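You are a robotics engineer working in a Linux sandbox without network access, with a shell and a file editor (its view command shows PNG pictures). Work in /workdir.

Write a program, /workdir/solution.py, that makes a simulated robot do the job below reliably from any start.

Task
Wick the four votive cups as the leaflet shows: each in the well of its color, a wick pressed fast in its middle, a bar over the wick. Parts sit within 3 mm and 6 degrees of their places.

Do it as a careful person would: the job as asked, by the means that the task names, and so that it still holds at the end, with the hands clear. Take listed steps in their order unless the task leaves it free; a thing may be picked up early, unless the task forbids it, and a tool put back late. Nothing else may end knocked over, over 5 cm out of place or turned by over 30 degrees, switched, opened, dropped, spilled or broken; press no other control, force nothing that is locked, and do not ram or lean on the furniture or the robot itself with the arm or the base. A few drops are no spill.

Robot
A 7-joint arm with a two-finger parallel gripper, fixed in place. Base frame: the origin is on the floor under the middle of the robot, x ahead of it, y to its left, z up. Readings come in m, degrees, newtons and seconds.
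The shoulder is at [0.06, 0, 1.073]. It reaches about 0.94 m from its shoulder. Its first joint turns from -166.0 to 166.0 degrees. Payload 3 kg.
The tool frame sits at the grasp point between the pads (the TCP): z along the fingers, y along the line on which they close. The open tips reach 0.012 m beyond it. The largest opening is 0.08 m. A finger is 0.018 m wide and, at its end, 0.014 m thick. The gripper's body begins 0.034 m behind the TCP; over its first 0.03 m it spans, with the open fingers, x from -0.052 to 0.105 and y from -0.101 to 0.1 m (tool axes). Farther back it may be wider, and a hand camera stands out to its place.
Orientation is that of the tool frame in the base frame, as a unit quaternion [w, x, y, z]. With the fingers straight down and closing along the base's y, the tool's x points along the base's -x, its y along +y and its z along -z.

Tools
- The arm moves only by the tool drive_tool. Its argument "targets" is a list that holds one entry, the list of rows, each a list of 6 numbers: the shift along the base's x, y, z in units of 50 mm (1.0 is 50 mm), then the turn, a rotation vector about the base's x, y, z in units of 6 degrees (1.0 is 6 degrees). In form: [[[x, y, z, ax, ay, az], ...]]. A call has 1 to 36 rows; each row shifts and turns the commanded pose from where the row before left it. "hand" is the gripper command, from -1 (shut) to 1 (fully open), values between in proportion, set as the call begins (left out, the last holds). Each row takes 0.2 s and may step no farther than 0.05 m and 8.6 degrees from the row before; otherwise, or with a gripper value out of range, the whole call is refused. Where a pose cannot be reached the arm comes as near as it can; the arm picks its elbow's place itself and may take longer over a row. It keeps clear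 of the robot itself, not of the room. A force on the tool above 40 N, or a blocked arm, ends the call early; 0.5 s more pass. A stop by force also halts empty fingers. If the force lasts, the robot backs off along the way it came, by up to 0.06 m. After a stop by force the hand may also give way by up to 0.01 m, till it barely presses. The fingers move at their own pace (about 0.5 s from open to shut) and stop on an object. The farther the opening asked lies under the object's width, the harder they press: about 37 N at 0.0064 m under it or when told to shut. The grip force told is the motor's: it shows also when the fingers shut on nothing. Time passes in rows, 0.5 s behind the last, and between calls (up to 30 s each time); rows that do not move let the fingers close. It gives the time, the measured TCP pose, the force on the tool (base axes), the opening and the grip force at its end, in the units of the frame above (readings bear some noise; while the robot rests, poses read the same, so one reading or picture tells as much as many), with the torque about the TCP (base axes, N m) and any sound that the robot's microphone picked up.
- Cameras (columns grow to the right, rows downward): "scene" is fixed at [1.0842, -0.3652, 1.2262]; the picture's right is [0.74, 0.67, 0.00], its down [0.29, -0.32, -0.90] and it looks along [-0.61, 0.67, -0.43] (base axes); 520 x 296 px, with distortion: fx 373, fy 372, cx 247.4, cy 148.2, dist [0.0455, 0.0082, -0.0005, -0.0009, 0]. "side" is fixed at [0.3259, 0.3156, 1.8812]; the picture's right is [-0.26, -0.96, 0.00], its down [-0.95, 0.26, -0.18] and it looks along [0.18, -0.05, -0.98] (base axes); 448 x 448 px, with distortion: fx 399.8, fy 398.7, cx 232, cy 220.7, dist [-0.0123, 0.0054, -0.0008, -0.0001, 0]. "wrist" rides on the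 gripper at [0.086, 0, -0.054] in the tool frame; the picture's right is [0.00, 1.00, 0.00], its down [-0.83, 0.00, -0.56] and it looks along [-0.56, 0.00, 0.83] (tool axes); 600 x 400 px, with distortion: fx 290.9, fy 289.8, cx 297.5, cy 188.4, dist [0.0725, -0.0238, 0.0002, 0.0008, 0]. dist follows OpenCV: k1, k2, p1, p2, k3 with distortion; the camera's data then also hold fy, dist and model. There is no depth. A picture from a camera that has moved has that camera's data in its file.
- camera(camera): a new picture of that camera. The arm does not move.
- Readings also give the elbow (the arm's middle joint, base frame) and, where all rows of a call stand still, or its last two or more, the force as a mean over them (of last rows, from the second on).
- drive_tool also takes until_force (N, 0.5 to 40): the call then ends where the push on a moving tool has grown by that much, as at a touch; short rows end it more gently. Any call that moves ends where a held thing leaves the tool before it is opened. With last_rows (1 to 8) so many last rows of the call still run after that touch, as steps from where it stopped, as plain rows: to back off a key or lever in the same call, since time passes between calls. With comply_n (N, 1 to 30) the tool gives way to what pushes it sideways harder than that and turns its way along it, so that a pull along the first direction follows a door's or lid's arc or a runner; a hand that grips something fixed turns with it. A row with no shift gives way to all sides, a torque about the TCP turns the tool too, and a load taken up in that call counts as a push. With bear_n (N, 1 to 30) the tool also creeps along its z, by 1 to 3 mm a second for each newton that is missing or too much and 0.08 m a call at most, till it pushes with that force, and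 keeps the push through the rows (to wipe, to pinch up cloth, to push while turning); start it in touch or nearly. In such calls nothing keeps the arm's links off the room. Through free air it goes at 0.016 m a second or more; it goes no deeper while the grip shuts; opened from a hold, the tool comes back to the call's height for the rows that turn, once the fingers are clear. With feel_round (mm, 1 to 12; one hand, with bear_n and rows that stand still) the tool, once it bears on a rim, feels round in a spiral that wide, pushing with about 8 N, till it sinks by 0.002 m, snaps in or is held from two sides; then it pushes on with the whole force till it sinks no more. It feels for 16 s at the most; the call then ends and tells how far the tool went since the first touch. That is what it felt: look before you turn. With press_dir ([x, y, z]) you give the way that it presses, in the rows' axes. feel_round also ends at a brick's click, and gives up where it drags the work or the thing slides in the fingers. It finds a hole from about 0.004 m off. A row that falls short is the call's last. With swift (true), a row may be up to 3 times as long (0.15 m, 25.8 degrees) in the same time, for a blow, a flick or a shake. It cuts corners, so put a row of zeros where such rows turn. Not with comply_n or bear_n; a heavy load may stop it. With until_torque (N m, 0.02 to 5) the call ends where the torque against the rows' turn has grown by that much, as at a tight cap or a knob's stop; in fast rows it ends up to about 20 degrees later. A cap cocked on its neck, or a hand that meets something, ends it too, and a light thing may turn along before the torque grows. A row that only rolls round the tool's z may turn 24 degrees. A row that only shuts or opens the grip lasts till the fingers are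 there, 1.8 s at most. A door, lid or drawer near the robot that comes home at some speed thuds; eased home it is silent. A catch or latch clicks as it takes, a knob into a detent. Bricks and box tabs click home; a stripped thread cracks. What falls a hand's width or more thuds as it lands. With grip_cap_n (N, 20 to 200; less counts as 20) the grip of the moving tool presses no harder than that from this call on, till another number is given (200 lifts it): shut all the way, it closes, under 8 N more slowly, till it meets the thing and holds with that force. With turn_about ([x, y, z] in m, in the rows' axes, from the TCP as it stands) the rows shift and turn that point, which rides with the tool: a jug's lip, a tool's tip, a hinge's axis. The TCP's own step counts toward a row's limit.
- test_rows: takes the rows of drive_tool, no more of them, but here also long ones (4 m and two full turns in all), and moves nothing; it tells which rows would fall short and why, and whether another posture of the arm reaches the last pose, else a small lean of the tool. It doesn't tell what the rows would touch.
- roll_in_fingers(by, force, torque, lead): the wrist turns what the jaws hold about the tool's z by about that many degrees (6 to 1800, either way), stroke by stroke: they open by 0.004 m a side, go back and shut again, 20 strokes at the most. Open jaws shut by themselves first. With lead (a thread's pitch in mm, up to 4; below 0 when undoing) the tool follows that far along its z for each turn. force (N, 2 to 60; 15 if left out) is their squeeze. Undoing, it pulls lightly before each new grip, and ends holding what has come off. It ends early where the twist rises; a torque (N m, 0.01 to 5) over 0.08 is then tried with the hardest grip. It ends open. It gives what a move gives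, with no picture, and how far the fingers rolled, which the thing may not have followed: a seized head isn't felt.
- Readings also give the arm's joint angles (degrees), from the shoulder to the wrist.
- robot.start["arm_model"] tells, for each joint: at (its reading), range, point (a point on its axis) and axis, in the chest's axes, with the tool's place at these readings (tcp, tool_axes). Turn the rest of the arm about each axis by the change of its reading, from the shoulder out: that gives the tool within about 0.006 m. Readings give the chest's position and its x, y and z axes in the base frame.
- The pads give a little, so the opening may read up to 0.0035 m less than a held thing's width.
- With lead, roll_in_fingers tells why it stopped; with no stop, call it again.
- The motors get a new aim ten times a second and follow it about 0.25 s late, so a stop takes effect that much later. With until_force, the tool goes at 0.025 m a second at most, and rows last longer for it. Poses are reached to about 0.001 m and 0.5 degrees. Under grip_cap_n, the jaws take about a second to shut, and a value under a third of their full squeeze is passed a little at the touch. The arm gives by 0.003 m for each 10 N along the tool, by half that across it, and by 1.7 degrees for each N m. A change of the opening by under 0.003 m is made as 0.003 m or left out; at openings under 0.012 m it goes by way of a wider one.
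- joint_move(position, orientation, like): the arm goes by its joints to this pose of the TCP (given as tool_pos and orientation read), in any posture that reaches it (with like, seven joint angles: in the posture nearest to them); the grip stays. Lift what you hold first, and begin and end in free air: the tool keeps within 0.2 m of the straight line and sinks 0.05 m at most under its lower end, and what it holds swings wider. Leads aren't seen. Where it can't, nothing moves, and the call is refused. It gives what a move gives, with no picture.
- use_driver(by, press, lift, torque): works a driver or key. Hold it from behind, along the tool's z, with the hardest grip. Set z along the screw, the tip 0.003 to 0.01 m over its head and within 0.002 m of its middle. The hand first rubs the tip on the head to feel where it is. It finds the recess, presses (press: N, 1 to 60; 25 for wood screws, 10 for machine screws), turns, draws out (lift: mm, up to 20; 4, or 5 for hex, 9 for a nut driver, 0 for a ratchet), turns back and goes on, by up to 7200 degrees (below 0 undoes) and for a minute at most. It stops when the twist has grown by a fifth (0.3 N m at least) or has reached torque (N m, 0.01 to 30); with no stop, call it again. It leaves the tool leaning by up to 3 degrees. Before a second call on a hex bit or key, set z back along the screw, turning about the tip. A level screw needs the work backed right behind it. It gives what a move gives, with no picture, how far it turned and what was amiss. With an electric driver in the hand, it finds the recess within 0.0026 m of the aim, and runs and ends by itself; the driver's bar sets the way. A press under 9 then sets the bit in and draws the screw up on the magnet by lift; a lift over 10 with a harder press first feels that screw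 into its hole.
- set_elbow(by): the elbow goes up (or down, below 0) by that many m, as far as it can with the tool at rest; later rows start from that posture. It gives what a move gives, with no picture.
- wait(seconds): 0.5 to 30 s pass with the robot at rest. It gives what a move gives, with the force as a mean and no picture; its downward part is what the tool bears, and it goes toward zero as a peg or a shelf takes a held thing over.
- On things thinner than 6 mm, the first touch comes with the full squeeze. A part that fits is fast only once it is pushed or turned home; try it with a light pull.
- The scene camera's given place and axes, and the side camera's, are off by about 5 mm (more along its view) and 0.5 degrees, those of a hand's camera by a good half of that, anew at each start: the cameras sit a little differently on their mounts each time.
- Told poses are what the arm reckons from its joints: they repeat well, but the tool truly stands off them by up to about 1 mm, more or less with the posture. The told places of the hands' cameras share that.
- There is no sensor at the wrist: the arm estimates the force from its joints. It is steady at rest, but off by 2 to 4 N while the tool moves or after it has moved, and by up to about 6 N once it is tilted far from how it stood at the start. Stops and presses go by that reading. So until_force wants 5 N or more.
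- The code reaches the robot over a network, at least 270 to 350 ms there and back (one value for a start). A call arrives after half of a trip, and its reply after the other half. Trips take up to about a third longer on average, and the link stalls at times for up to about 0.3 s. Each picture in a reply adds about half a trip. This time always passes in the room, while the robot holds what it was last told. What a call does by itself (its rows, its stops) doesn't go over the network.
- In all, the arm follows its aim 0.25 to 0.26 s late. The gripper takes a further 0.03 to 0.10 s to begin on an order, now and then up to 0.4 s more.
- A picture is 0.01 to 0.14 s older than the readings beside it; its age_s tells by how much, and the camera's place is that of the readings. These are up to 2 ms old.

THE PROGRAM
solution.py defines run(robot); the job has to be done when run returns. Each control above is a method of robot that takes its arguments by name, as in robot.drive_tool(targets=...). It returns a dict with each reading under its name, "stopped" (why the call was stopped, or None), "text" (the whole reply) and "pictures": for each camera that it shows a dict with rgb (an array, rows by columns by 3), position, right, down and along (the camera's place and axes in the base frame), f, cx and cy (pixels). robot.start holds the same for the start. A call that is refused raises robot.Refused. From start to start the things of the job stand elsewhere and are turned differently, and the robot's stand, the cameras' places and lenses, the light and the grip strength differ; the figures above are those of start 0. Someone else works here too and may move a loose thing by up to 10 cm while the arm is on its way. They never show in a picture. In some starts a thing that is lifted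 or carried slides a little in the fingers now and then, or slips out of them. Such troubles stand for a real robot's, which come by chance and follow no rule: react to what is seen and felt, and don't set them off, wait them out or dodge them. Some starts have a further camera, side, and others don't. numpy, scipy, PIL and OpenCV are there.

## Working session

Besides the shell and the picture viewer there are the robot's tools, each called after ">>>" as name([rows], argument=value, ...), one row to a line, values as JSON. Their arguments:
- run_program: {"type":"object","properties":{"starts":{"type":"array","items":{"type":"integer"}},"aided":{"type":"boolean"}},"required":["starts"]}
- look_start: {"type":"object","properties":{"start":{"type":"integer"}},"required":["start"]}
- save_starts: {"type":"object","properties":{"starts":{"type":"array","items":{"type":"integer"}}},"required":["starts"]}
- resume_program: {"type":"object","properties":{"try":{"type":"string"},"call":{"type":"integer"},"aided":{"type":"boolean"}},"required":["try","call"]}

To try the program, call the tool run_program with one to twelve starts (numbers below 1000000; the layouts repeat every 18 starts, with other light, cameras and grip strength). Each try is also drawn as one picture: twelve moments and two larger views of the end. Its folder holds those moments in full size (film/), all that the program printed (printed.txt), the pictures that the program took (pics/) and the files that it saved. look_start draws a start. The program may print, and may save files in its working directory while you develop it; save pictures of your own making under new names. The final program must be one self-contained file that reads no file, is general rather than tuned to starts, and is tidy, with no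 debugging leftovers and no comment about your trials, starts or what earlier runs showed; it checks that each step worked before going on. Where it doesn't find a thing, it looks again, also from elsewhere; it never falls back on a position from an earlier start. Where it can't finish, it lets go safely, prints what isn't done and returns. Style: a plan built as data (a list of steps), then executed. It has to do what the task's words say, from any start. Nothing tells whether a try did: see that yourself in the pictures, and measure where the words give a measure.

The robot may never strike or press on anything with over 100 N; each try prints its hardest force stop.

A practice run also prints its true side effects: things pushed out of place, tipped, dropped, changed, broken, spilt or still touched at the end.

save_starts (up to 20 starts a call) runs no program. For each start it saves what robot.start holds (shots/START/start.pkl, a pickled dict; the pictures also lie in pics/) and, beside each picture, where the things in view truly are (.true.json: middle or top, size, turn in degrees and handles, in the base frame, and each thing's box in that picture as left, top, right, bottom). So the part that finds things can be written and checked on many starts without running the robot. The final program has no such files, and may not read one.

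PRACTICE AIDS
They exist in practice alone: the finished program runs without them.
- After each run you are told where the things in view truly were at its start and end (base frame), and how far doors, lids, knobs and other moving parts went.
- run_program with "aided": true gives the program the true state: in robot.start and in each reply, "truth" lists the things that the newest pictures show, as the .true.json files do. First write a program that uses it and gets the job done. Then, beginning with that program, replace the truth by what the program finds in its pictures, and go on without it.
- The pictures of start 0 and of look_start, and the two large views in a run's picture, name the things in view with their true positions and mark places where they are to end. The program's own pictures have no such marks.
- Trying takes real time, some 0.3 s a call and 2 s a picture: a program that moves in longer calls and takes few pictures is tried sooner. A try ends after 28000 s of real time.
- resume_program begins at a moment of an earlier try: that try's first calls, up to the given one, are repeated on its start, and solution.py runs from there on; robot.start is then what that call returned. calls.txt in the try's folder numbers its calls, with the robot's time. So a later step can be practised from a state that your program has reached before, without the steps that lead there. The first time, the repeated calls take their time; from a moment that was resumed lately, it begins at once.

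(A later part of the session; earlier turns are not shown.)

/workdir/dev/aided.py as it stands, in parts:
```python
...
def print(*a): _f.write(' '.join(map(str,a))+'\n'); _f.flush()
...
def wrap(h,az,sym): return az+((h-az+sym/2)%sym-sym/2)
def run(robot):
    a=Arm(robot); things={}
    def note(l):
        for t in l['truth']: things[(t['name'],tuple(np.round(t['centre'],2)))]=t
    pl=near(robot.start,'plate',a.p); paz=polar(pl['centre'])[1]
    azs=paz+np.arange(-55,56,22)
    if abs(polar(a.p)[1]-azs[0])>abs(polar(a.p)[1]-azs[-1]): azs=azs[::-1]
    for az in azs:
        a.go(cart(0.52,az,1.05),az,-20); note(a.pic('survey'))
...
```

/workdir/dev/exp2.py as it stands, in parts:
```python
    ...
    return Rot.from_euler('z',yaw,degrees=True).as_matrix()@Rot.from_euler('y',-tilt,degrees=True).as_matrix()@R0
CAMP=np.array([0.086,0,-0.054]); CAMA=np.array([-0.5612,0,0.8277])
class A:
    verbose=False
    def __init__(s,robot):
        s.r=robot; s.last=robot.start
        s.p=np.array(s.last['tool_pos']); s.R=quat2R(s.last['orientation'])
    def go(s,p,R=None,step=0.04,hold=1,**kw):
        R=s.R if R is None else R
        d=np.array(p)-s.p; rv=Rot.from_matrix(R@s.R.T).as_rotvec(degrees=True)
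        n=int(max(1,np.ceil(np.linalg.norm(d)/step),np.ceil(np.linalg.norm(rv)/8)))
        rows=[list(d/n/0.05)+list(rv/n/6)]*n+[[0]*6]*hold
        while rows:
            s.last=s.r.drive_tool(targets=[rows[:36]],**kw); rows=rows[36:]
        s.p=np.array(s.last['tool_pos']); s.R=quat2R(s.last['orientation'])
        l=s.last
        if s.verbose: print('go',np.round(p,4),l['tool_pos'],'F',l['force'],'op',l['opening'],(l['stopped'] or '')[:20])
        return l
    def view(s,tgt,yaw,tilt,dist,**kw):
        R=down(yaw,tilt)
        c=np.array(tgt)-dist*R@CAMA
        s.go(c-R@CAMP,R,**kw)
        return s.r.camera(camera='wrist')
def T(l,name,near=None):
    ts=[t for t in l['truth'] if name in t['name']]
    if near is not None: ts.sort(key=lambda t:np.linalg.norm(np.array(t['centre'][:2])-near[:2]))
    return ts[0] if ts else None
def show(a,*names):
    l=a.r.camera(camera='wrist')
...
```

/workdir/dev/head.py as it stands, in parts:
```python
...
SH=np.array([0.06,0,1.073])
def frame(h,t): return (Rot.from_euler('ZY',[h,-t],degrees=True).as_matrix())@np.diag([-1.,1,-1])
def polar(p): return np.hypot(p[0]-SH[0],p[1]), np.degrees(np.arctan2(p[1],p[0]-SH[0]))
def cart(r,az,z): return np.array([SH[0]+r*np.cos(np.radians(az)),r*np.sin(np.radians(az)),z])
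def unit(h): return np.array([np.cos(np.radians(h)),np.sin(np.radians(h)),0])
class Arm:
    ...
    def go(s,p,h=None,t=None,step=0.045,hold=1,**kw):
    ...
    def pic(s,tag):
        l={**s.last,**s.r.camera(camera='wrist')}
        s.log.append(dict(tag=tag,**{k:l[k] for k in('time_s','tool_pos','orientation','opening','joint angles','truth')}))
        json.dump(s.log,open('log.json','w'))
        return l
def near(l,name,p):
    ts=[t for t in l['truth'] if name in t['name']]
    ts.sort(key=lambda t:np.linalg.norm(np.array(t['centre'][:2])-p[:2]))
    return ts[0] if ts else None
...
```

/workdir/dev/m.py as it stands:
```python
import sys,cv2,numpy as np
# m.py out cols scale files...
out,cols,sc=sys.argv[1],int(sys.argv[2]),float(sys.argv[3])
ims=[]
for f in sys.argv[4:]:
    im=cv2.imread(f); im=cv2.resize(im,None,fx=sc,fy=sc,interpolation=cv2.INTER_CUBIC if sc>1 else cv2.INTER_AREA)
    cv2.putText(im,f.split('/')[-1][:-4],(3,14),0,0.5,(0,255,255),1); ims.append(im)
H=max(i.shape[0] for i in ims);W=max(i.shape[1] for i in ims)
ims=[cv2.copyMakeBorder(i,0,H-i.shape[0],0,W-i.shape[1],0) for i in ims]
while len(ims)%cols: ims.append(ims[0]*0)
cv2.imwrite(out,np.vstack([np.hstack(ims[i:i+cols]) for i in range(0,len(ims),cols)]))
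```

```bash
cd /workdir
python3 - <<'E'
s=open('dev/aided.py').read()
head=s[:s.index('def run(robot)')]
head+='''
CAMP=np.array([0.086,0,-0.054]); CAMA=np.array([-0.5612,0,0.8277])
def reach(p,h,t):
    z=frame(h,t)[:,2]; d=SH-(p-0.21*z); al=d@z; return np.hypot(al,np.linalg.norm(d-al*z)-0.088)
def run(robot):
    a=Arm(robot); things={}
    def note(l):
        for t in l['truth']: things[(t['name'],tuple(np.round(t['centre'],2)))]=t
    sc=robot.start['pictures']['scene']; P,A=np.array(sc['position']),np.array(sc['along']); mid=polar(P+A*(0.74-P[2])/A[2])[1]
    pl=near(robot.start,'plate',a.p); paz=polar(pl['centre'])[1]; print('mid',mid,'plate',paz,'start',polar(a.p),a.p)
    azs=paz+np.arange(-60,61,20)
    if abs(polar(a.p)[1]-azs[0])>abs(polar(a.p)[1]-azs[-1]): azs=azs[::-1]
    for az in azs:
        a.go(cart(0.56,az,1.06),az,-22); note(a.pic('survey'))
    c=np.array(pl['centre'])
    for rel,d in ((180,0.27),(90,0.24),(0,0.24),(-90,0.27)):
        h=paz+rel
        for t in ((-34,-20,-10,0) if rel==180 else (-10,0,10) if rel==0 else (-20,-10,0)):
            R=frame(h,t); p=c-unit(paz)*0.04-d*R@CAMA-R@CAMP
            if reach(p,h,t)<0.70: break
        a.go([*p[:2],max(p[2],0.93)],h,t); a.pic('plate')
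    a.go(cart(0.52,paz,0.97),paz,0)
    for kind in ('white','wick','bar'):
        ts=sorted([t for t in things.values() if kind in t['name']],key=lambda t:polar(t['centre'])[0]); r,az=polar(ts[len(ts)//2]['centre'])
        a.go(cart(min(r,0.68),az,0.92),az,0); a.pic('hover')
        a.go(cart(0.55,az,0.93),hold=0)
'''
open('dev/collect.py','w').write(head); open('solution.py','w').write(head)
E
```

```text
(no output)
```

>>> run_program(starts=[36,37,38,40,41,42,43,44,45], aided=true)

```text
start 36: the program ran to its end; ended at 59 s after 32 calls; force stops 0; side effects: none; picture: runs/033_start36/film.png
truly, at the start (base frame, m): pouring plate middle [0.602, 0.407, 0.75], turned 94.0 degrees; white votive cup middle [0.293, 0.68, 0.766], turned 23.0 degrees; votive wick middle [0.762, 0.277, 0.777], turned -44.0 degrees; centering bar middle [0.657, 0.154, 0.747], turned 17.0 degrees; green votive cup middle [0.422, 0.274, 0.766], turned -146.0 degrees; votive wick middle [0.798, 0.257, 0.777], turned -55.0 degrees; centering bar middle [0.862, 0.343, 0.747], turned 164.0 degrees; blue votive cup middle [0.44, 0.625, 0.766], turned -111.0 degrees; votive wick middle [0.838, 0.134, 0.777], turned -11.0 degrees; centering bar middle [0.725, 0.007, 0.747], turned 51.0 degrees; red votive cup middle [0.284, 0.474, 0.766], turned -29.0 degrees; votive wick middle [0.801, 0.091, 0.777], turned -57.0 degrees; centering bar middle [0.689, 0.107, 0.747], turned 54.0 degrees
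truly, at the end (base frame, m): pouring plate middle [0.602, 0.407, 0.75], turned 94.0 degrees; white votive cup middle [0.293, 0.68, 0.766], turned 23.0 degrees; votive wick middle [0.762, 0.277, 0.777], turned -44.0 degrees; centering bar middle [0.657, 0.154, 0.747], turned 17.0 degrees; green votive cup middle [0.422, 0.274, 0.766], turned -146.0 degrees; votive wick middle [0.798, 0.257, 0.777], turned -55.0 degrees; centering bar middle [0.862, 0.343, 0.747], turned 164.0 degrees; blue votive cup middle [0.44, 0.625, 0.766], turned -111.0 degrees; votive wick middle [0.838, 0.134, 0.777], turned -11.0 degrees; centering bar middle [0.725, 0.007, 0.747], turned 51.0 degrees; red votive cup middle [0.284, 0.474, 0.766], turned -29.0 degrees; votive wick middle [0.801, 0.091, 0.777], turned -57.0 degrees; centering bar middle [0.689, 0.107, 0.747], turned 54.0 degrees
truly, parts that move: blue mailer right inner wall turns from 90 (shut) to 0 (open) degrees: 0 at the start, 0 to 0 on the way, 0 at the end; blue mailer right front ear turns from 90 (shut) to 0 (open) degrees: -0 at the start, -0 to -0 on the way, -0 at the end

start 37: the program ran to its end; ended at 54 s after 32 calls; force stops 0; side effects: none; picture: runs/033_start37/film.png
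truly, at the start (base frame, m): pouring plate middle [0.224, 0.479, 0.75], turned -130.0 degrees; white votive cup middle [0.128, 0.672, 0.766], turned -86.0 degrees; votive wick middle [0.578, 0.399, 0.777], turned -22.0 degrees; centering bar middle [0.453, 0.48, 0.747], turned -45.0 degrees; green votive cup middle [0.154, 0.803, 0.766], turned -5.0 degrees; votive wick middle [0.625, 0.368, 0.777], turned -28.0 degrees; centering bar middle [0.722, 0.366, 0.747], turned 42.0 degrees; blue votive cup middle [-0.039, 0.611, 0.766], turned -92.0 degrees; votive wick middle [0.593, 0.172, 0.777], turned -70.0 degrees; centering bar middle [0.425, 0.089, 0.747], turned 67.0 degrees; red votive cup middle [0.072, 0.534, 0.766], turned -33.0 degrees; votive wick middle [0.518, 0.182, 0.777], turned -34.0 degrees; centering bar middle [0.446, 0.202, 0.747], turned 10.0 degrees
truly, at the end (base frame, m): pouring plate middle [0.224, 0.479, 0.75], turned -130.0 degrees; white votive cup middle [0.128, 0.672, 0.766], turned -86.0 degrees; votive wick middle [0.578, 0.399, 0.777], turned -22.0 degrees; centering bar middle [0.453, 0.48, 0.747], turned -45.0 degrees; green votive cup middle [0.154, 0.803, 0.766], turned -5.0 degrees; votive wick middle [0.625, 0.368, 0.777], turned -28.0 degrees; centering bar middle [0.722, 0.366, 0.747], turned 42.0 degrees; blue votive cup middle [-0.039, 0.611, 0.766], turned -92.0 degrees; votive wick middle [0.593, 0.172, 0.777], turned -70.0 degrees; centering bar middle [0.425, 0.089, 0.747], turned 67.0 degrees; red votive cup middle [0.072, 0.534, 0.766], turned -33.0 degrees; votive wick middle [0.518, 0.182, 0.777], turned -34.0 degrees; centering bar middle [0.446, 0.202, 0.747], turned 10.0 degrees; leaflet middle [0.463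, 0.701, 0.873], turned -36.0 degrees

start 38: the program ran to its end; ended at 55 s after 32 calls; force stops 0; side effects: none; picture: runs/033_start38/film.png
truly, at the start (base frame, m): pouring plate middle [0.31, 0.586, 0.75], turned -139.0 degrees; white votive cup middle [0.185, 0.658, 0.766], turned -85.0 degrees; votive wick middle [0.48, 0.448, 0.777], turned 171.0 degrees; centering bar middle [0.407, 0.47, 0.747], turned 150.0 degrees; green votive cup middle [0.11, 0.576, 0.766], turned 19.0 degrees; votive wick middle [0.541, 0.441, 0.777], turned 87.0 degrees; centering bar middle [0.617, 0.508, 0.747], turned -142.0 degrees; blue votive cup middle [0.028, 0.644, 0.766], turned 163.0 degrees; votive wick middle [0.721, 0.342, 0.777], turned -60.0 degrees; centering bar middle [0.67, 0.463, 0.747], turned -103.0 degrees; red votive cup middle [0.109, 0.736, 0.766], turned 79.0 degrees; votive wick middle [0.693, 0.29, 0.777], turned -7.0 degrees; centering bar middle [0.518, 0.128, 0.747], turned 28.0 degrees
truly, at the end (base frame, m): pouring plate middle [0.31, 0.586, 0.75], turned -139.0 degrees; white votive cup middle [0.185, 0.658, 0.766], turned -85.0 degrees; votive wick middle [0.48, 0.448, 0.777], turned 171.0 degrees; centering bar middle [0.407, 0.47, 0.747], turned 150.0 degrees; green votive cup middle [0.11, 0.576, 0.766], turned 19.0 degrees; votive wick middle [0.541, 0.441, 0.777], turned 87.0 degrees; centering bar middle [0.617, 0.508, 0.747], turned -142.0 degrees; blue votive cup middle [0.028, 0.644, 0.766], turned 163.0 degrees; votive wick middle [0.721, 0.342, 0.777], turned -60.0 degrees; centering bar middle [0.67, 0.463, 0.747], turned -103.0 degrees; red votive cup middle [0.109, 0.736, 0.766], turned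 79.0 degrees; votive wick middle [0.693, 0.29, 0.777], turned -7.0 degrees; centering bar middle [0.518, 0.128, 0.747], turned 28.0 degrees; leaflet middle [0.562, 0.796, 0.873], turned -46.0 degrees

start 40: the program ran to its end; ended at 53 s after 32 calls; force stops 0; side effects: none; picture: runs/033_start40/film.png
truly, at the start (base frame, m): pouring plate middle [0.012, 0.654, 0.75], turned 1.0 degrees; white votive cup middle [-0.153, 0.51, 0.766], turned 112.0 degrees; votive wick middle [0.274, 0.728, 0.777], turned 17.0 degrees; centering bar middle [0.361, 0.532, 0.747], turned 109.0 degrees; green votive cup middle [0.261, 0.593, 0.766], turned -113.0 degrees; votive wick middle [0.299, 0.528, 0.777], turned -14.0 degrees; centering bar middle [0.389, 0.724, 0.747], turned 25.0 degrees; blue votive cup middle [-0.056, 0.419, 0.766], turned 61.0 degrees; votive wick middle [0.439, 0.579, 0.777], turned 26.0 degrees; centering bar middle [0.433, 0.412, 0.747], turned 128.0 degrees; red votive cup middle [0.1, 0.507, 0.766], turned -19.0 degrees; votive wick middle [0.534, 0.517, 0.777], turned 75.0 degrees; centering bar middle [0.543, 0.405, 0.747], turned 93.0 degrees
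truly, at the end (base frame, m): pouring plate middle [0.012, 0.654, 0.75], turned 1.0 degrees; white votive cup middle [-0.153, 0.51, 0.766], turned 112.0 degrees; votive wick middle [0.274, 0.728, 0.777], turned 17.0 degrees; centering bar middle [0.361, 0.532, 0.747], turned 109.0 degrees; green votive cup middle [0.261, 0.593, 0.766], turned -113.0 degrees; votive wick middle [0.299, 0.528, 0.777], turned -14.0 degrees; centering bar middle [0.389, 0.724, 0.747], turned 25.0 degrees; blue votive cup middle [-0.056, 0.419, 0.766], turned 61.0 degrees; votive wick middle [0.439, 0.579, 0.777], turned 26.0 degrees; centering bar middle [0.433, 0.412, 0.747], turned 128.0 degrees; red votive cup middle [0.1, 0.507, 0.766], turned -19.0 degrees; votive wick middle [0.534, 0.517, 0.777], turned 75.0 degrees; centering bar middle [0.543, 0.405, 0.747], turned 93.0 degrees
truly, parts that move: blue mailer right inner wall turns from 90 (shut) to 0 (open) degrees: 0 at the start, 0 to 0 on the way, 0 at the end; blue mailer right front ear turns from 90 (shut) to 0 (open) degrees: -0 at the start, -0 to -0 on the way, -0 at the end

start 41: the program ran to its end; ended at 57 s after 32 calls; force stops 0; side effects: none; picture: runs/033_start41/film.png
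truly, at the start (base frame, m): pouring plate middle [0.165, 0.588, 0.75], turned -165.0 degrees; white votive cup middle [-0.24, 0.633, 0.766], turned 113.0 degrees; votive wick middle [0.309, 0.722, 0.777], turned -15.0 degrees; centering bar middle [0.415, 0.501, 0.747], turned 90.0 degrees; green votive cup middle [-0.125, 0.729, 0.766], turned -5.0 degrees; votive wick middle [0.408, 0.68, 0.777], turned 7.0 degrees; centering bar middle [0.473, 0.764, 0.747], turned -55.0 degrees; blue votive cup middle [-0.301, 0.519, 0.766], turned 59.0 degrees; votive wick middle [0.408, 0.642, 0.777], turned -3.0 degrees; centering bar middle [0.468, 0.554, 0.747], turned -66.0 degrees; red votive cup middle [-0.085, 0.543, 0.766], turned -170.0 degrees; votive wick middle [0.456, 0.656, 0.777], turned -35.0 degrees; centering bar middle [0.518, 0.459, 0.747], turned 110.0 degrees
truly, at the end (base frame, m): pouring plate middle [0.165, 0.588, 0.75], turned -165.0 degrees; white votive cup middle [-0.24, 0.633, 0.766], turned 113.0 degrees; votive wick middle [0.309, 0.722, 0.777], turned -15.0 degrees; centering bar middle [0.415, 0.501, 0.747], turned 90.0 degrees; green votive cup middle [-0.125, 0.729, 0.766], turned -5.0 degrees; votive wick middle [0.408, 0.68, 0.777], turned 7.0 degrees; centering bar middle [0.473, 0.764, 0.747], turned -55.0 degrees; blue votive cup middle [-0.301, 0.519, 0.766], turned 59.0 degrees; votive wick middle [0.408, 0.642, 0.777], turned -3.0 degrees; centering bar middle [0.468, 0.554, 0.747], turned -66.0 degrees; red votive cup middle [-0.085, 0.543, 0.766], turned -170.0 degrees; votive wick middle [0.456, 0.656, 0.777], turned -35.0 degrees; centering bar middle [0.518, 0.459, 0.747], turned 110.0 degrees
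truly, parts that move: blue mailer right inner wall turns from 90 (shut) to 0 (open) degrees: 0 at the start, 0 to 0 on the way, 0 at the end; blue mailer right front ear turns from 90 (shut) to 0 (open) degrees: -0 at the start, -0 to -0 on the way, -0 at the end

start 42: the program ran to its end; ended at 61 s after 32 calls; force stops 0; side effects: none; picture: runs/033_start42/film.png
truly, at the start (base frame, m): pouring plate middle [0.263, 0.59, 0.75], turned 83.0 degrees; white votive cup middle [-0.205, 0.556, 0.766], turned -34.0 degrees; votive wick middle [0.433, 0.571, 0.777], turned -24.0 degrees; centering bar middle [0.118, 0.645, 0.747], turned -75.0 degrees; green votive cup middle [-0.121, 0.665, 0.766], turned -124.0 degrees; votive wick middle [0.381, 0.567, 0.777], turned -9.0 degrees; centering bar middle [0.437, 0.503, 0.747], turned 90.0 degrees; blue votive cup middle [-0.089, 0.494, 0.766], turned 103.0 degrees; votive wick middle [0.401, 0.728, 0.777], turned -13.0 degrees; centering bar middle [0.438, 0.63, 0.747], turned 12.0 degrees; red votive cup middle [0.007, 0.52, 0.766], turned -14.0 degrees; votive wick middle [0.453, 0.674, 0.777], turned 20.0 degrees; centering bar middle [0.549, 0.481, 0.747], turned 44.0 degrees
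truly, at the end (base frame, m): pouring plate middle [0.263, 0.59, 0.75], turned 83.0 degrees; white votive cup middle [-0.205, 0.556, 0.766], turned -34.0 degrees; votive wick middle [0.433, 0.571, 0.777], turned -24.0 degrees; centering bar middle [0.118, 0.645, 0.747], turned -75.0 degrees; green votive cup middle [-0.121, 0.665, 0.766], turned -124.0 degrees; votive wick middle [0.381, 0.567, 0.777], turned -9.0 degrees; centering bar middle [0.437, 0.503, 0.747], turned 90.0 degrees; blue votive cup middle [-0.089, 0.494, 0.766], turned 103.0 degrees; votive wick middle [0.401, 0.728, 0.777], turned -13.0 degrees; centering bar middle [0.438, 0.63, 0.747], turned 12.0 degrees; red votive cup middle [0.007, 0.52, 0.766], turned -14.0 degrees; votive wick middle [0.453, 0.674, 0.777], turned 20.0 degrees; centering bar middle [0.549, 0.481, 0.747], turned 44.0 degrees
truly, parts that move: blue mailer right inner wall turns from 90 (shut) to 0 (open) degrees: 0 at the start, 0 to 0 on the way, 0 at the end

start 43: the program ran to its end; ended at 51 s after 32 calls; force stops 0; side effects: none; picture: runs/033_start43/film.png
truly, at the start (base frame, m): pouring plate middle [0.511, 0.427, 0.75], turned -45.0 degrees; white votive cup middle [0.393, 0.386, 0.766], turned -175.0 degrees; votive wick middle [0.703, 0.414, 0.777], turned -35.0 degrees; centering bar middle [0.681, 0.462, 0.747], turned -117.0 degrees; green votive cup middle [0.546, 0.564, 0.766], turned -4.0 degrees; votive wick middle [0.697, 0.285, 0.777], turned -52.0 degrees; centering bar middle [0.635, 0.204, 0.747], turned -75.0 degrees; blue votive cup middle [0.434, 0.716, 0.766], turned -163.0 degrees; votive wick middle [0.721, 0.335, 0.777], turned -59.0 degrees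; centering bar middle [0.658, 0.088, 0.747], turned -101.0 degrees; red votive cup middle [0.163, 0.624, 0.766], turned 100.0 degrees; votive wick middle [0.707, 0.222, 0.777], turned -13.0 degrees; centering bar middle [0.756, 0.136, 0.747], turned 46.0 degrees
truly, at the end (base frame, m): pouring plate middle [0.511, 0.427, 0.75], turned -45.0 degrees; white votive cup middle [0.393, 0.386, 0.766], turned -175.0 degrees; votive wick middle [0.703, 0.414, 0.777], turned -35.0 degrees; centering bar middle [0.681, 0.462, 0.747], turned -117.0 degrees; green votive cup middle [0.546, 0.564, 0.766], turned -4.0 degrees; votive wick middle [0.697, 0.285, 0.777], turned -52.0 degrees; centering bar middle [0.635, 0.204, 0.747], turned -75.0 degrees; blue votive cup middle [0.434, 0.716, 0.766], turned -163.0 degrees; votive wick middle [0.721, 0.335, 0.777], turned -59.0 degrees; centering bar middle [0.658, 0.088, 0.747], turned -101.0 degrees; red votive cup middle [0.163, 0.624, 0.766], turned 100.0 degrees; votive wick middle [0.707, 0.222, 0.777], turned -13.0 degrees; centering bar middle [0.756, 0.136, 0.747], turned 46.0 degrees

start 44: the program ran to its end; ended at 51 s after 32 calls; force stops 0; side effects: none; picture: runs/033_start44/film.png
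truly, at the start (base frame, m): pouring plate middle [0.07, 0.605, 0.75], turned 32.0 degrees; white votive cup middle [-0.237, 0.749, 0.766], turned 43.0 degrees; votive wick middle [0.256, 0.78, 0.777], turned -15.0 degrees; centering bar middle [0.282, 0.592, 0.747], turned 105.0 degrees; green votive cup middle [-0.187, 0.563, 0.766], turned -122.0 degrees; votive wick middle [0.312, 0.759, 0.777], turned -26.0 degrees; centering bar middle [0.319, 0.481, 0.747], turned 119.0 degrees; blue votive cup middle [-0.305, 0.489, 0.766], turned 6.0 degrees; votive wick middle [0.389, 0.803, 0.777], turned -4.0 degrees; centering bar middle [0.366, 0.565, 0.747], turned -38.0 degrees; red votive cup middle [-0.272, 0.654, 0.766], turned 6.0 degrees; votive wick middle [0.365, 0.705, 0.777], turned -20.0 degrees; centering bar middle [0.463, 0.595, 0.747], turned -104.0 degrees
truly, at the end (base frame, m): pouring plate middle [0.07, 0.605, 0.75], turned 32.0 degrees; white votive cup middle [-0.237, 0.749, 0.766], turned 43.0 degrees; votive wick middle [0.256, 0.78, 0.777], turned -15.0 degrees; centering bar middle [0.282, 0.592, 0.747], turned 105.0 degrees; green votive cup middle [-0.187, 0.563, 0.766], turned -122.0 degrees; votive wick middle [0.312, 0.759, 0.777], turned -26.0 degrees; centering bar middle [0.319, 0.481, 0.747], turned 119.0 degrees; blue votive cup middle [-0.305, 0.489, 0.766], turned 6.0 degrees; votive wick middle [0.389, 0.803, 0.777], turned -4.0 degrees; centering bar middle [0.366, 0.565, 0.747], turned -38.0 degrees; red votive cup middle [-0.272, 0.654, 0.766], turned 6.0 degrees; votive wick middle [0.365, 0.705, 0.777], turned -20.0 degrees; centering bar middle [0.463, 0.595, 0.747], turned -104.0 degrees

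start 45: the program ran to its end; ended at 53 s after 32 calls; force stops 0; side effects: none; picture: runs/033_start45/film.png
truly, at the start (base frame, m): pouring plate middle [0.341, 0.551, 0.75], turned -161.0 degrees; white votive cup middle [0.154, 0.75, 0.766], turned -28.0 degrees; votive wick middle [0.504, 0.486, 0.777], turned -151.0 degrees; centering bar middle [0.376, 0.355, 0.747], turned 65.0 degrees; green votive cup middle [0.094, 0.622, 0.766], turned 23.0 degrees; votive wick middle [0.515, 0.337, 0.777], turned -25.0 degrees; centering bar middle [0.435, 0.27, 0.747], turned 16.0 degrees; blue votive cup middle [0.034, 0.758, 0.766], turned 179.0 degrees; votive wick middle [0.572, 0.466, 0.777], turned -63.0 degrees; centering bar middle [0.635, 0.51, 0.747], turned -13.0 degrees; red votive cup middle [0.289, 0.768, 0.766], turned -89.0 degrees; votive wick middle [0.545, 0.304, 0.777], turned 144.0 degrees; centering bar middle [0.5, 0.245, 0.747], turned -162.0 degrees
truly, at the end (base frame, m): pouring plate middle [0.341, 0.551, 0.75], turned -161.0 degrees; white votive cup middle [0.154, 0.75, 0.766], turned -28.0 degrees; votive wick middle [0.504, 0.486, 0.777], turned -151.0 degrees; centering bar middle [0.376, 0.355, 0.747], turned 65.0 degrees; green votive cup middle [0.094, 0.622, 0.766], turned 23.0 degrees; votive wick middle [0.515, 0.337, 0.777], turned -25.0 degrees; centering bar middle [0.435, 0.27, 0.747], turned 16.0 degrees; blue votive cup middle [0.034, 0.758, 0.766], turned 179.0 degrees; votive wick middle [0.572, 0.466, 0.777], turned -63.0 degrees; centering bar middle [0.635, 0.51, 0.747], turned -13.0 degrees; red votive cup middle [0.289, 0.768, 0.766], turned -89.0 degrees; votive wick middle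 [0.545, 0.304, 0.777], turned 144.0 degrees; centering bar middle [0.5, 0.245, 0.747], turned -162.0 degrees
```

```bash
cd /workdir; head -3 runs/033_*/out.txt
```

```text
==> runs/033_start36/out.txt <==
mid 61.29407462300174 plate 36.90371043596595 start (np.float64(0.5278299915692553), np.float64(60.302242468321204)) [0.3215 0.4585 1.0718]

==> runs/033_start37/out.txt <==
mid 90.1579998229562 plate 71.0998239663883 start (np.float64(0.4738611294461701), np.float64(-2.5278933101169376)) [ 0.5334 -0.0209  1.0719]

==> runs/033_start38/out.txt <==
mid 48.63456836866079 plate 66.89587894652091 start (np.float64(0.49074691033158835), np.float64(38.17296448349188)) [0.4458 0.3033 1.0134]

==> runs/033_start40/out.txt <==
mid 94.0047513848532 plate 94.19766835716094 start (np.float64(0.4261825078531497), np.float64(69.34954499106966)) [0.2103 0.3988 0.9956]

==> runs/033_start41/out.txt <==
mid 84.5609450799035 plate 79.8753283446022 start (np.float64(0.5176613661458618), np.float64(69.47504520917028)) [0.2415 0.4848 0.9882]

==> runs/033_start42/out.txt <==
mid 104.32409963924869 plate 71.01330958516552 start (np.float64(0.37953468879668956), np.float64(97.00705076150071)) [0.0137 0.3767 0.9938]

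==> runs/033_start43/out.txt <==
mid 59.350601803660744 plate 43.434218253742415 start (np.float64(0.39134693048495983), np.float64(2.0354800840986558)) [0.4511 0.0139 1.0752]

==> runs/033_start44/out.txt <==
mid 59.38882146416712 plate 89.05304855322653 start (np.float64(0.43545343034588674), np.float64(35.68298565881771)) [0.4137 0.254  1.0378]

==> runs/033_start45/out.txt <==
mid 41.4813728623829 plate 62.979243627810284 start (np.float64(0.4331353714486962), np.float64(31.451513214541638)) [0.4295 0.226  0.9879]
```

>>> run_program(starts=[46,47,48,49,50,51,52,53], aided=true)

```text
start 46: the program ran to its end; ended at 52 s after 32 calls; force stops 0; side effects: none; picture: runs/034_start46/film.png
truly, at the start (base frame, m): pouring plate middle [0.378, 0.42, 0.75], turned -124.0 degrees; white votive cup middle [0.3, 0.601, 0.766], turned -44.0 degrees; votive wick middle [0.499, 0.205, 0.777], turned 46.0 degrees; centering bar middle [0.595, 0.359, 0.747], turned 33.0 degrees; green votive cup middle [0.2, 0.558, 0.766], turned -153.0 degrees; votive wick middle [0.579, 0.263, 0.777], turned -54.0 degrees; centering bar middle [0.65, 0.314, 0.747], turned 119.0 degrees; blue votive cup middle [0.199, 0.716, 0.766], turned 154.0 degrees; votive wick middle [0.709, 0.206, 0.777], turned -15.0 degrees; centering bar middle [0.603, 0.178, 0.747], turned -58.0 degrees; red votive cup middle [0.442, 0.266, 0.766], turned -133.0 degrees; votive wick middle [0.769, 0.123, 0.777], turned -105.0 degrees; centering bar middle [0.564, 0.029, 0.747], turned -166.0 degrees
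truly, at the end (base frame, m): pouring plate middle [0.378, 0.42, 0.75], turned -124.0 degrees; white votive cup middle [0.3, 0.601, 0.766], turned -44.0 degrees; votive wick middle [0.499, 0.205, 0.777], turned 46.0 degrees; centering bar middle [0.595, 0.359, 0.747], turned 33.0 degrees; green votive cup middle [0.2, 0.558, 0.766], turned -153.0 degrees; votive wick middle [0.579, 0.263, 0.777], turned -54.0 degrees; centering bar middle [0.65, 0.314, 0.747], turned 119.0 degrees; blue votive cup middle [0.199, 0.716, 0.766], turned 154.0 degrees; votive wick middle [0.709, 0.206, 0.777], turned -15.0 degrees; centering bar middle [0.603, 0.178, 0.747], turned -58.0 degrees; red votive cup middle [0.442, 0.266, 0.766], turned -133.0 degrees; votive wick middle [0.769, 0.123, 0.777], turned -105.0 degrees; centering bar middle [0.564, 0.029, 0.747], turned -166.0 degrees; leaflet middle [0.609, 0.673, 0.873], turned -42.0 degrees
truly, parts that move: blue mailer right inner wall turns from 90 (shut) to 0 (open) degrees: 0 at the start, 0 to 0 on the way, 0 at the end; blue mailer right front ear turns from 90 (shut) to 0 (open) degrees: -0 at the start, -0 to -0 on the way, -0 at the end

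start 47: the program ran to its end; ended at 56 s after 32 calls; force stops 0; side effects: none; picture: runs/034_start47/film.png
truly, at the start (base frame, m): pouring plate middle [0.128, 0.572, 0.75], turned -6.0 degrees; white votive cup middle [-0.071, 0.416, 0.766], turned -59.0 degrees; votive wick middle [0.335, 0.539, 0.777], turned 8.0 degrees; centering bar middle [0.312, 0.434, 0.747], turned -142.0 degrees; green votive cup middle [-0.122, 0.599, 0.766], turned -139.0 degrees; votive wick middle [0.413, 0.54, 0.777], turned -149.0 degrees; centering bar middle [0.369, 0.45, 0.747], turned 90.0 degrees; blue votive cup middle [-0.252, 0.621, 0.766], turned 95.0 degrees; votive wick middle [0.384, 0.703, 0.777], turned 6.0 degrees; centering bar middle [0.474, 0.659, 0.747], turned -62.0 degrees; red votive cup middle [0.131, 0.432, 0.766], turned -148.0 degrees; votive wick middle [0.394, 0.629, 0.777], turned 15.0 degrees; centering bar middle [0.476, 0.377, 0.747], turned 91.0 degrees
truly, at the end (base frame, m): pouring plate middle [0.128, 0.572, 0.75], turned -6.0 degrees; white votive cup middle [-0.071, 0.416, 0.766], turned -59.0 degrees; votive wick middle [0.335, 0.539, 0.777], turned 8.0 degrees; centering bar middle [0.312, 0.434, 0.747], turned -142.0 degrees; green votive cup middle [-0.122, 0.599, 0.766], turned -139.0 degrees; votive wick middle [0.413, 0.54, 0.777], turned -149.0 degrees; centering bar middle [0.369, 0.45, 0.747], turned 90.0 degrees; blue votive cup middle [-0.252, 0.621, 0.766], turned 95.0 degrees; votive wick middle [0.384, 0.703, 0.777], turned 6.0 degrees; centering bar middle [0.474, 0.659, 0.747], turned -62.0 degrees; red votive cup middle [0.131, 0.432, 0.766], turned -148.0 degrees; votive wick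 middle [0.394, 0.629, 0.777], turned 15.0 degrees; centering bar middle [0.476, 0.377, 0.747], turned 91.0 degrees

start 48: the program ran to its end; ended at 54 s after 32 calls; force stops 0; side effects: none; picture: runs/034_start48/film.png
truly, at the start (base frame, m): pouring plate middle [0.016, 0.619, 0.75], turned -79.0 degrees; white votive cup middle [-0.274, 0.671, 0.766], turned 143.0 degrees; votive wick middle [0.155, 0.679, 0.777], turned 160.0 degrees; centering bar middle [0.272, 0.582, 0.747], turned -15.0 degrees; green votive cup middle [-0.153, 0.483, 0.766], turned 32.0 degrees; votive wick middle [0.261, 0.635, 0.777], turned 6.0 degrees; centering bar middle [0.25, 0.496, 0.747], turned 56.0 degrees; blue votive cup middle [-0.309, 0.47, 0.766], turned -48.0 degrees; votive wick middle [0.317, 0.661, 0.777], turned 14.0 degrees; centering bar middle [0.345, 0.546, 0.747], turned 102.0 degrees; red votive cup middle [-0.169, 0.577, 0.766], turned -145.0 degrees; votive wick middle [0.362, 0.657, 0.777], turned -164.0 degrees; centering bar middle [0.437, 0.592, 0.747], turned 46.0 degrees
truly, at the end (base frame, m): pouring plate middle [0.016, 0.619, 0.75], turned -79.0 degrees; white votive cup middle [-0.274, 0.671, 0.766], turned 143.0 degrees; votive wick middle [0.155, 0.679, 0.777], turned 160.0 degrees; centering bar middle [0.272, 0.582, 0.747], turned -15.0 degrees; green votive cup middle [-0.153, 0.483, 0.766], turned 32.0 degrees; votive wick middle [0.261, 0.635, 0.777], turned 6.0 degrees; centering bar middle [0.25, 0.496, 0.747], turned 56.0 degrees; blue votive cup middle [-0.309, 0.47, 0.766], turned -48.0 degrees; votive wick middle [0.317, 0.661, 0.777], turned 14.0 degrees; centering bar middle [0.345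, 0.546, 0.747], turned 102.0 degrees; red votive cup middle [-0.169, 0.577, 0.766], turned -145.0 degrees; votive wick middle [0.362, 0.657, 0.777], turned -164.0 degrees; centering bar middle [0.437, 0.592, 0.747], turned 46.0 degrees

start 49: the program ran to its end; ended at 54 s after 32 calls; force stops 0; side effects: none; picture: runs/034_start49/film.png
truly, at the start (base frame, m): pouring plate middle [0.431, 0.484, 0.75], turned 46.0 degrees; white votive cup middle [0.168, 0.582, 0.766], turned -126.0 degrees; votive wick middle [0.69, 0.404, 0.777], turned 168.0 degrees; centering bar middle [0.506, 0.363, 0.747], turned 65.0 degrees; green votive cup middle [0.248, 0.5, 0.766], turned -122.0 degrees; votive wick middle [0.739, 0.222, 0.777], turned -13.0 degrees; centering bar middle [0.743, 0.372, 0.747], turned -162.0 degrees; blue votive cup middle [0.381, 0.763, 0.766], turned 67.0 degrees; votive wick middle [0.631, 0.27, 0.777], turned -73.0 degrees; centering bar middle [0.625, 0.121, 0.747], turned 78.0 degrees; red votive cup middle [0.286, 0.645, 0.766], turned -47.0 degrees; votive wick middle [0.722, 0.114, 0.777], turned -175.0 degrees; centering bar middle [0.773, 0.152, 0.747], turned 175.0 degrees
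truly, at the end (base frame, m): pouring plate middle [0.431, 0.484, 0.75], turned 46.0 degrees; white votive cup middle [0.168, 0.582, 0.766], turned -126.0 degrees; votive wick middle [0.69, 0.404, 0.777], turned 168.0 degrees; centering bar middle [0.506, 0.363, 0.747], turned 65.0 degrees; green votive cup middle [0.248, 0.5, 0.766], turned -122.0 degrees; votive wick middle [0.739, 0.222, 0.777], turned -13.0 degrees; centering bar middle [0.743, 0.372, 0.747], turned -162.0 degrees; blue votive cup middle [0.381, 0.763, 0.766], turned 67.0 degrees; votive wick middle [0.631, 0.27, 0.777], turned -73.0 degrees; centering bar middle [0.625, 0.121, 0.747], turned 78.0 degrees; red votive cup middle [0.286, 0.645, 0.766], turned -47.0 degrees; votive wick middle [0.722, 0.114, 0.777], turned -175.0 degrees; centering bar middle [0.773, 0.152, 0.747], turned 175.0 degrees
truly, parts that move: blue mailer right inner wall turns from 90 (shut) to 0 (open) degrees: 0 at the start, 0 to 0 on the way, 0 at the end

start 50: the program ran to its end; ended at 61 s after 32 calls; force stops 0; side effects: none; picture: runs/034_start50/film.png
truly, at the start (base frame, m): pouring plate middle [0.314, 0.509, 0.75], turned -94.0 degrees; white votive cup middle [0.055, 0.381, 0.766], turned -141.0 degrees; votive wick middle [0.48, 0.561, 0.777], turned -14.0 degrees; centering bar middle [0.466, 0.478, 0.747], turned -43.0 degrees; green votive cup middle [0.126, 0.502, 0.766], turned -54.0 degrees; votive wick middle [0.519, 0.601, 0.777], turned -11.0 degrees; centering bar middle [0.593, 0.513, 0.747], turned 83.0 degrees; blue votive cup middle [-0.115, 0.622, 0.766], turned 120.0 degrees; votive wick middle [0.607, 0.696, 0.777], turned -14.0 degrees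; centering bar middle [0.548, 0.409, 0.747], turned 85.0 degrees; red votive cup middle [-0.06, 0.371, 0.766], turned -66.0 degrees; votive wick middle [0.718, 0.456, 0.777], turned 4.0 degrees; centering bar middle [0.639, 0.372, 0.747], turned 51.0 degrees
truly, at the end (base frame, m): pouring plate middle [0.314, 0.509, 0.75], turned -94.0 degrees; white votive cup middle [0.055, 0.381, 0.766], turned -141.0 degrees; votive wick middle [0.48, 0.561, 0.777], turned -14.0 degrees; centering bar middle [0.466, 0.478, 0.747], turned -43.0 degrees; green votive cup middle [0.126, 0.502, 0.766], turned -54.0 degrees; votive wick middle [0.519, 0.601, 0.777], turned -11.0 degrees; centering bar middle [0.593, 0.513, 0.747], turned 83.0 degrees; blue votive cup middle [-0.115, 0.622, 0.766], turned 120.0 degrees; votive wick middle [0.607, 0.696, 0.777], turned -14.0 degrees; centering bar middle [0.548, 0.409, 0.747], turned 85.0 degrees; red votive cup middle [-0.06, 0.371, 0.766], turned -66.0 degrees; votive wick middle [0.718, 0.456, 0.777], turned 4.0 degrees; centering bar middle [0.639, 0.372, 0.747], turned 51.0 degrees
truly, parts that move: blue mailer right inner wall turns from 90 (shut) to 0 (open) degrees: 0 at the start, 0 to 0 on the way, 0 at the end

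start 51: the program ran to its end; ended at 52 s after 32 calls; force stops 0; side effects: none; picture: runs/034_start51/film.png
truly, at the start (base frame, m): pouring plate middle [0.232, 0.592, 0.75], turned -4.0 degrees; white votive cup middle [0.232, 0.45, 0.766], turned -153.0 degrees; votive wick middle [0.452, 0.592, 0.777], turned -13.0 degrees; centering bar middle [0.318, 0.74, 0.747], turned 49.0 degrees; green votive cup middle [-0.201, 0.566, 0.766], turned 82.0 degrees; votive wick middle [0.498, 0.616, 0.777], turned 16.0 degrees; centering bar middle [0.518, 0.549, 0.747], turned 121.0 degrees; blue votive cup middle [-0.076, 0.729, 0.766], turned 24.0 degrees; votive wick middle [0.608, 0.652, 0.777], turned -11.0 degrees; centering bar middle [0.54, 0.435, 0.747], turned 88.0 degrees; red votive cup middle [0.117, 0.429, 0.766], turned 116.0 degrees; votive wick middle [0.653, 0.628, 0.777], turned -140.0 degrees; centering bar middle [0.645, 0.471, 0.747], turned 131.0 degrees
truly, at the end (base frame, m): pouring plate middle [0.232, 0.592, 0.75], turned -4.0 degrees; white votive cup middle [0.232, 0.45, 0.766], turned -153.0 degrees; votive wick middle [0.452, 0.592, 0.777], turned -13.0 degrees; centering bar middle [0.318, 0.74, 0.747], turned 49.0 degrees; green votive cup middle [-0.201, 0.566, 0.766], turned 82.0 degrees; votive wick middle [0.498, 0.616, 0.777], turned 16.0 degrees; centering bar middle [0.518, 0.549, 0.747], turned 121.0 degrees; blue votive cup middle [-0.076, 0.729, 0.766], turned 24.0 degrees; votive wick middle [0.608, 0.652, 0.777], turned -11.0 degrees; centering bar middle [0.54, 0.435, 0.747], turned 88.0 degrees; red votive cup middle [0.117, 0.429, 0.766], turned 116.0 degrees; votive wick middle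 [0.653, 0.628, 0.777], turned -140.0 degrees; centering bar middle [0.645, 0.471, 0.747], turned 131.0 degrees
truly, parts that move: blue mailer right inner wall turns from 90 (shut) to 0 (open) degrees: 0 at the start, 0 to 0 on the way, 0 at the end; blue mailer right wall top turns from 90 (shut) to 0 (open) degrees: 0 at the start, 0 to 0 on the way, 0 at the end

start 52: the program ran to its end; ended at 51 s after 32 calls; force stops 0; side effects: none; picture: runs/034_start52/film.png
truly, at the start (base frame, m): pouring plate middle [0.029, 0.636, 0.75], turned -20.0 degrees; white votive cup middle [-0.184, 0.426, 0.766], turned -134.0 degrees; votive wick middle [0.292, 0.631, 0.777], turned -153.0 degrees; centering bar middle [0.317, 0.711, 0.747], turned 36.0 degrees; green votive cup middle [0.182, 0.433, 0.766], turned -7.0 degrees; votive wick middle [0.336, 0.575, 0.777], turned 2.0 degrees; centering bar middle [0.318, 0.517, 0.747], turned 19.0 degrees; blue votive cup middle [-0.07, 0.46, 0.766], turned 106.0 degrees; votive wick middle [0.438, 0.498, 0.777], turned -75.0 degrees; centering bar middle [0.34, 0.431, 0.747], turned 116.0 degrees; red votive cup middle [-0.336, 0.619, 0.766], turned -125.0 degrees; votive wick middle [0.436, 0.629, 0.777], turned 145.0 degrees; centering bar middle [0.42, 0.429, 0.747], turned 89.0 degrees
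truly, at the end (base frame, m): pouring plate middle [0.029, 0.636, 0.75], turned -20.0 degrees; white votive cup middle [-0.184, 0.426, 0.766], turned -134.0 degrees; votive wick middle [0.292, 0.631, 0.777], turned -153.0 degrees; centering bar middle [0.317, 0.711, 0.747], turned 36.0 degrees; green votive cup middle [0.182, 0.433, 0.766], turned -7.0 degrees; votive wick middle [0.336, 0.575, 0.777], turned 2.0 degrees; centering bar middle [0.318, 0.517, 0.747], turned 19.0 degrees; blue votive cup middle [-0.07, 0.46, 0.766], turned 106.0 degrees; votive wick middle [0.438, 0.498, 0.777], turned -75.0 degrees; centering bar middle [0.34, 0.431, 0.747], turned 116.0 degrees; red votive cup middle [-0.336, 0.619, 0.766], turned -125.0 degrees; votive wick middle [0.436, 0.629, 0.777], turned 145.0 degrees; centering bar middle [0.42, 0.429, 0.747], turned 89.0 degrees
truly, parts that move: blue mailer right inner wall turns from 90 (shut) to 0 (open) degrees: 0 at the start, 0 to 0 on the way, 0 at the end; blue mailer right front ear turns from 90 (shut) to 0 (open) degrees: -0 at the start, -0 to -0 on the way, -0 at the end

start 53: the program ran to its end; ended at 57 s after 32 calls; force stops 0; side effects: none; picture: runs/034_start53/film.png
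truly, at the start (base frame, m): pouring plate middle [0.188, 0.715, 0.75], turned -5.0 degrees; white votive cup middle [0.026, 0.554, 0.766], turned -26.0 degrees; votive wick middle [0.344, 0.6, 0.777], turned 6.0 degrees; centering bar middle [0.325, 0.501, 0.747], turned -173.0 degrees; green votive cup middle [0.166, 0.536, 0.766], turned -82.0 degrees; votive wick middle [0.398, 0.744, 0.777], turned -20.0 degrees; centering bar middle [0.467, 0.583, 0.747], turned 122.0 degrees; blue votive cup middle [-0.067, 0.758, 0.766], turned -103.0 degrees; votive wick middle [0.444, 0.764, 0.777], turned 19.0 degrees; centering bar middle [0.472, 0.478, 0.747], turned 100.0 degrees; red votive cup middle [-0.2, 0.47, 0.766], turned -63.0 degrees; votive wick middle [0.489, 0.735, 0.777], turned -83.0 degrees; centering bar middle [0.533, 0.548, 0.747], turned 87.0 degrees
truly, at the end (base frame, m): pouring plate middle [0.188, 0.715, 0.75], turned -5.0 degrees; white votive cup middle [0.026, 0.554, 0.766], turned -26.0 degrees; votive wick middle [0.344, 0.6, 0.777], turned 6.0 degrees; centering bar middle [0.325, 0.501, 0.747], turned -173.0 degrees; green votive cup middle [0.166, 0.536, 0.766], turned -82.0 degrees; votive wick middle [0.398, 0.744, 0.777], turned -20.0 degrees; centering bar middle [0.467, 0.583, 0.747], turned 122.0 degrees; blue votive cup middle [-0.067, 0.758, 0.766], turned -103.0 degrees; votive wick middle [0.444, 0.764, 0.777], turned 19.0 degrees; centering bar middle [0.472, 0.478, 0.747], turned 100.0 degrees; red votive cup middle [-0.2, 0.47, 0.766], turned -63.0 degrees; votive wick middle [0.489, 0.735, 0.777], turned -83.0 degrees; centering bar middle [0.533, 0.548, 0.747], turned 87.0 degrees
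truly, parts that move: blue mailer right inner wall turns from 90 (shut) to 0 (open) degrees: 0 at the start, 0 to 0 on the way, 0 at the end; blue mailer right front ear turns from 90 (shut) to 0 (open) degrees: -0 at the start, -0 to -0 on the way, -0 at the end
```

```bash
cd /workdir
head -qn1 runs/034_*/out.txt | cut -c1-50; python3 dev/m.py dev/a.png 4 0.75 $(for d in runs/033_* runs/034_*; do ls $d/pics/*wrist.png | sed -n 5p; done | head -16)
```

```text
mid 51.07637234824097 plate 52.86907555179051 star
mid 94.2123016276285 plate 83.22043205485005 start
mid 78.49063523870367 plate 94.06588229871862 star
mid 31.975983840923597 plate 52.5287912259001 star
mid 78.82341896728627 plate 63.47999266546065 star
mid 56.75927793039438 plate 73.79927700352755 star
mid 62.71328314954486 plate 92.7905103166091 start
mid 100.03570489815588 plate 79.85036890689653 sta
```

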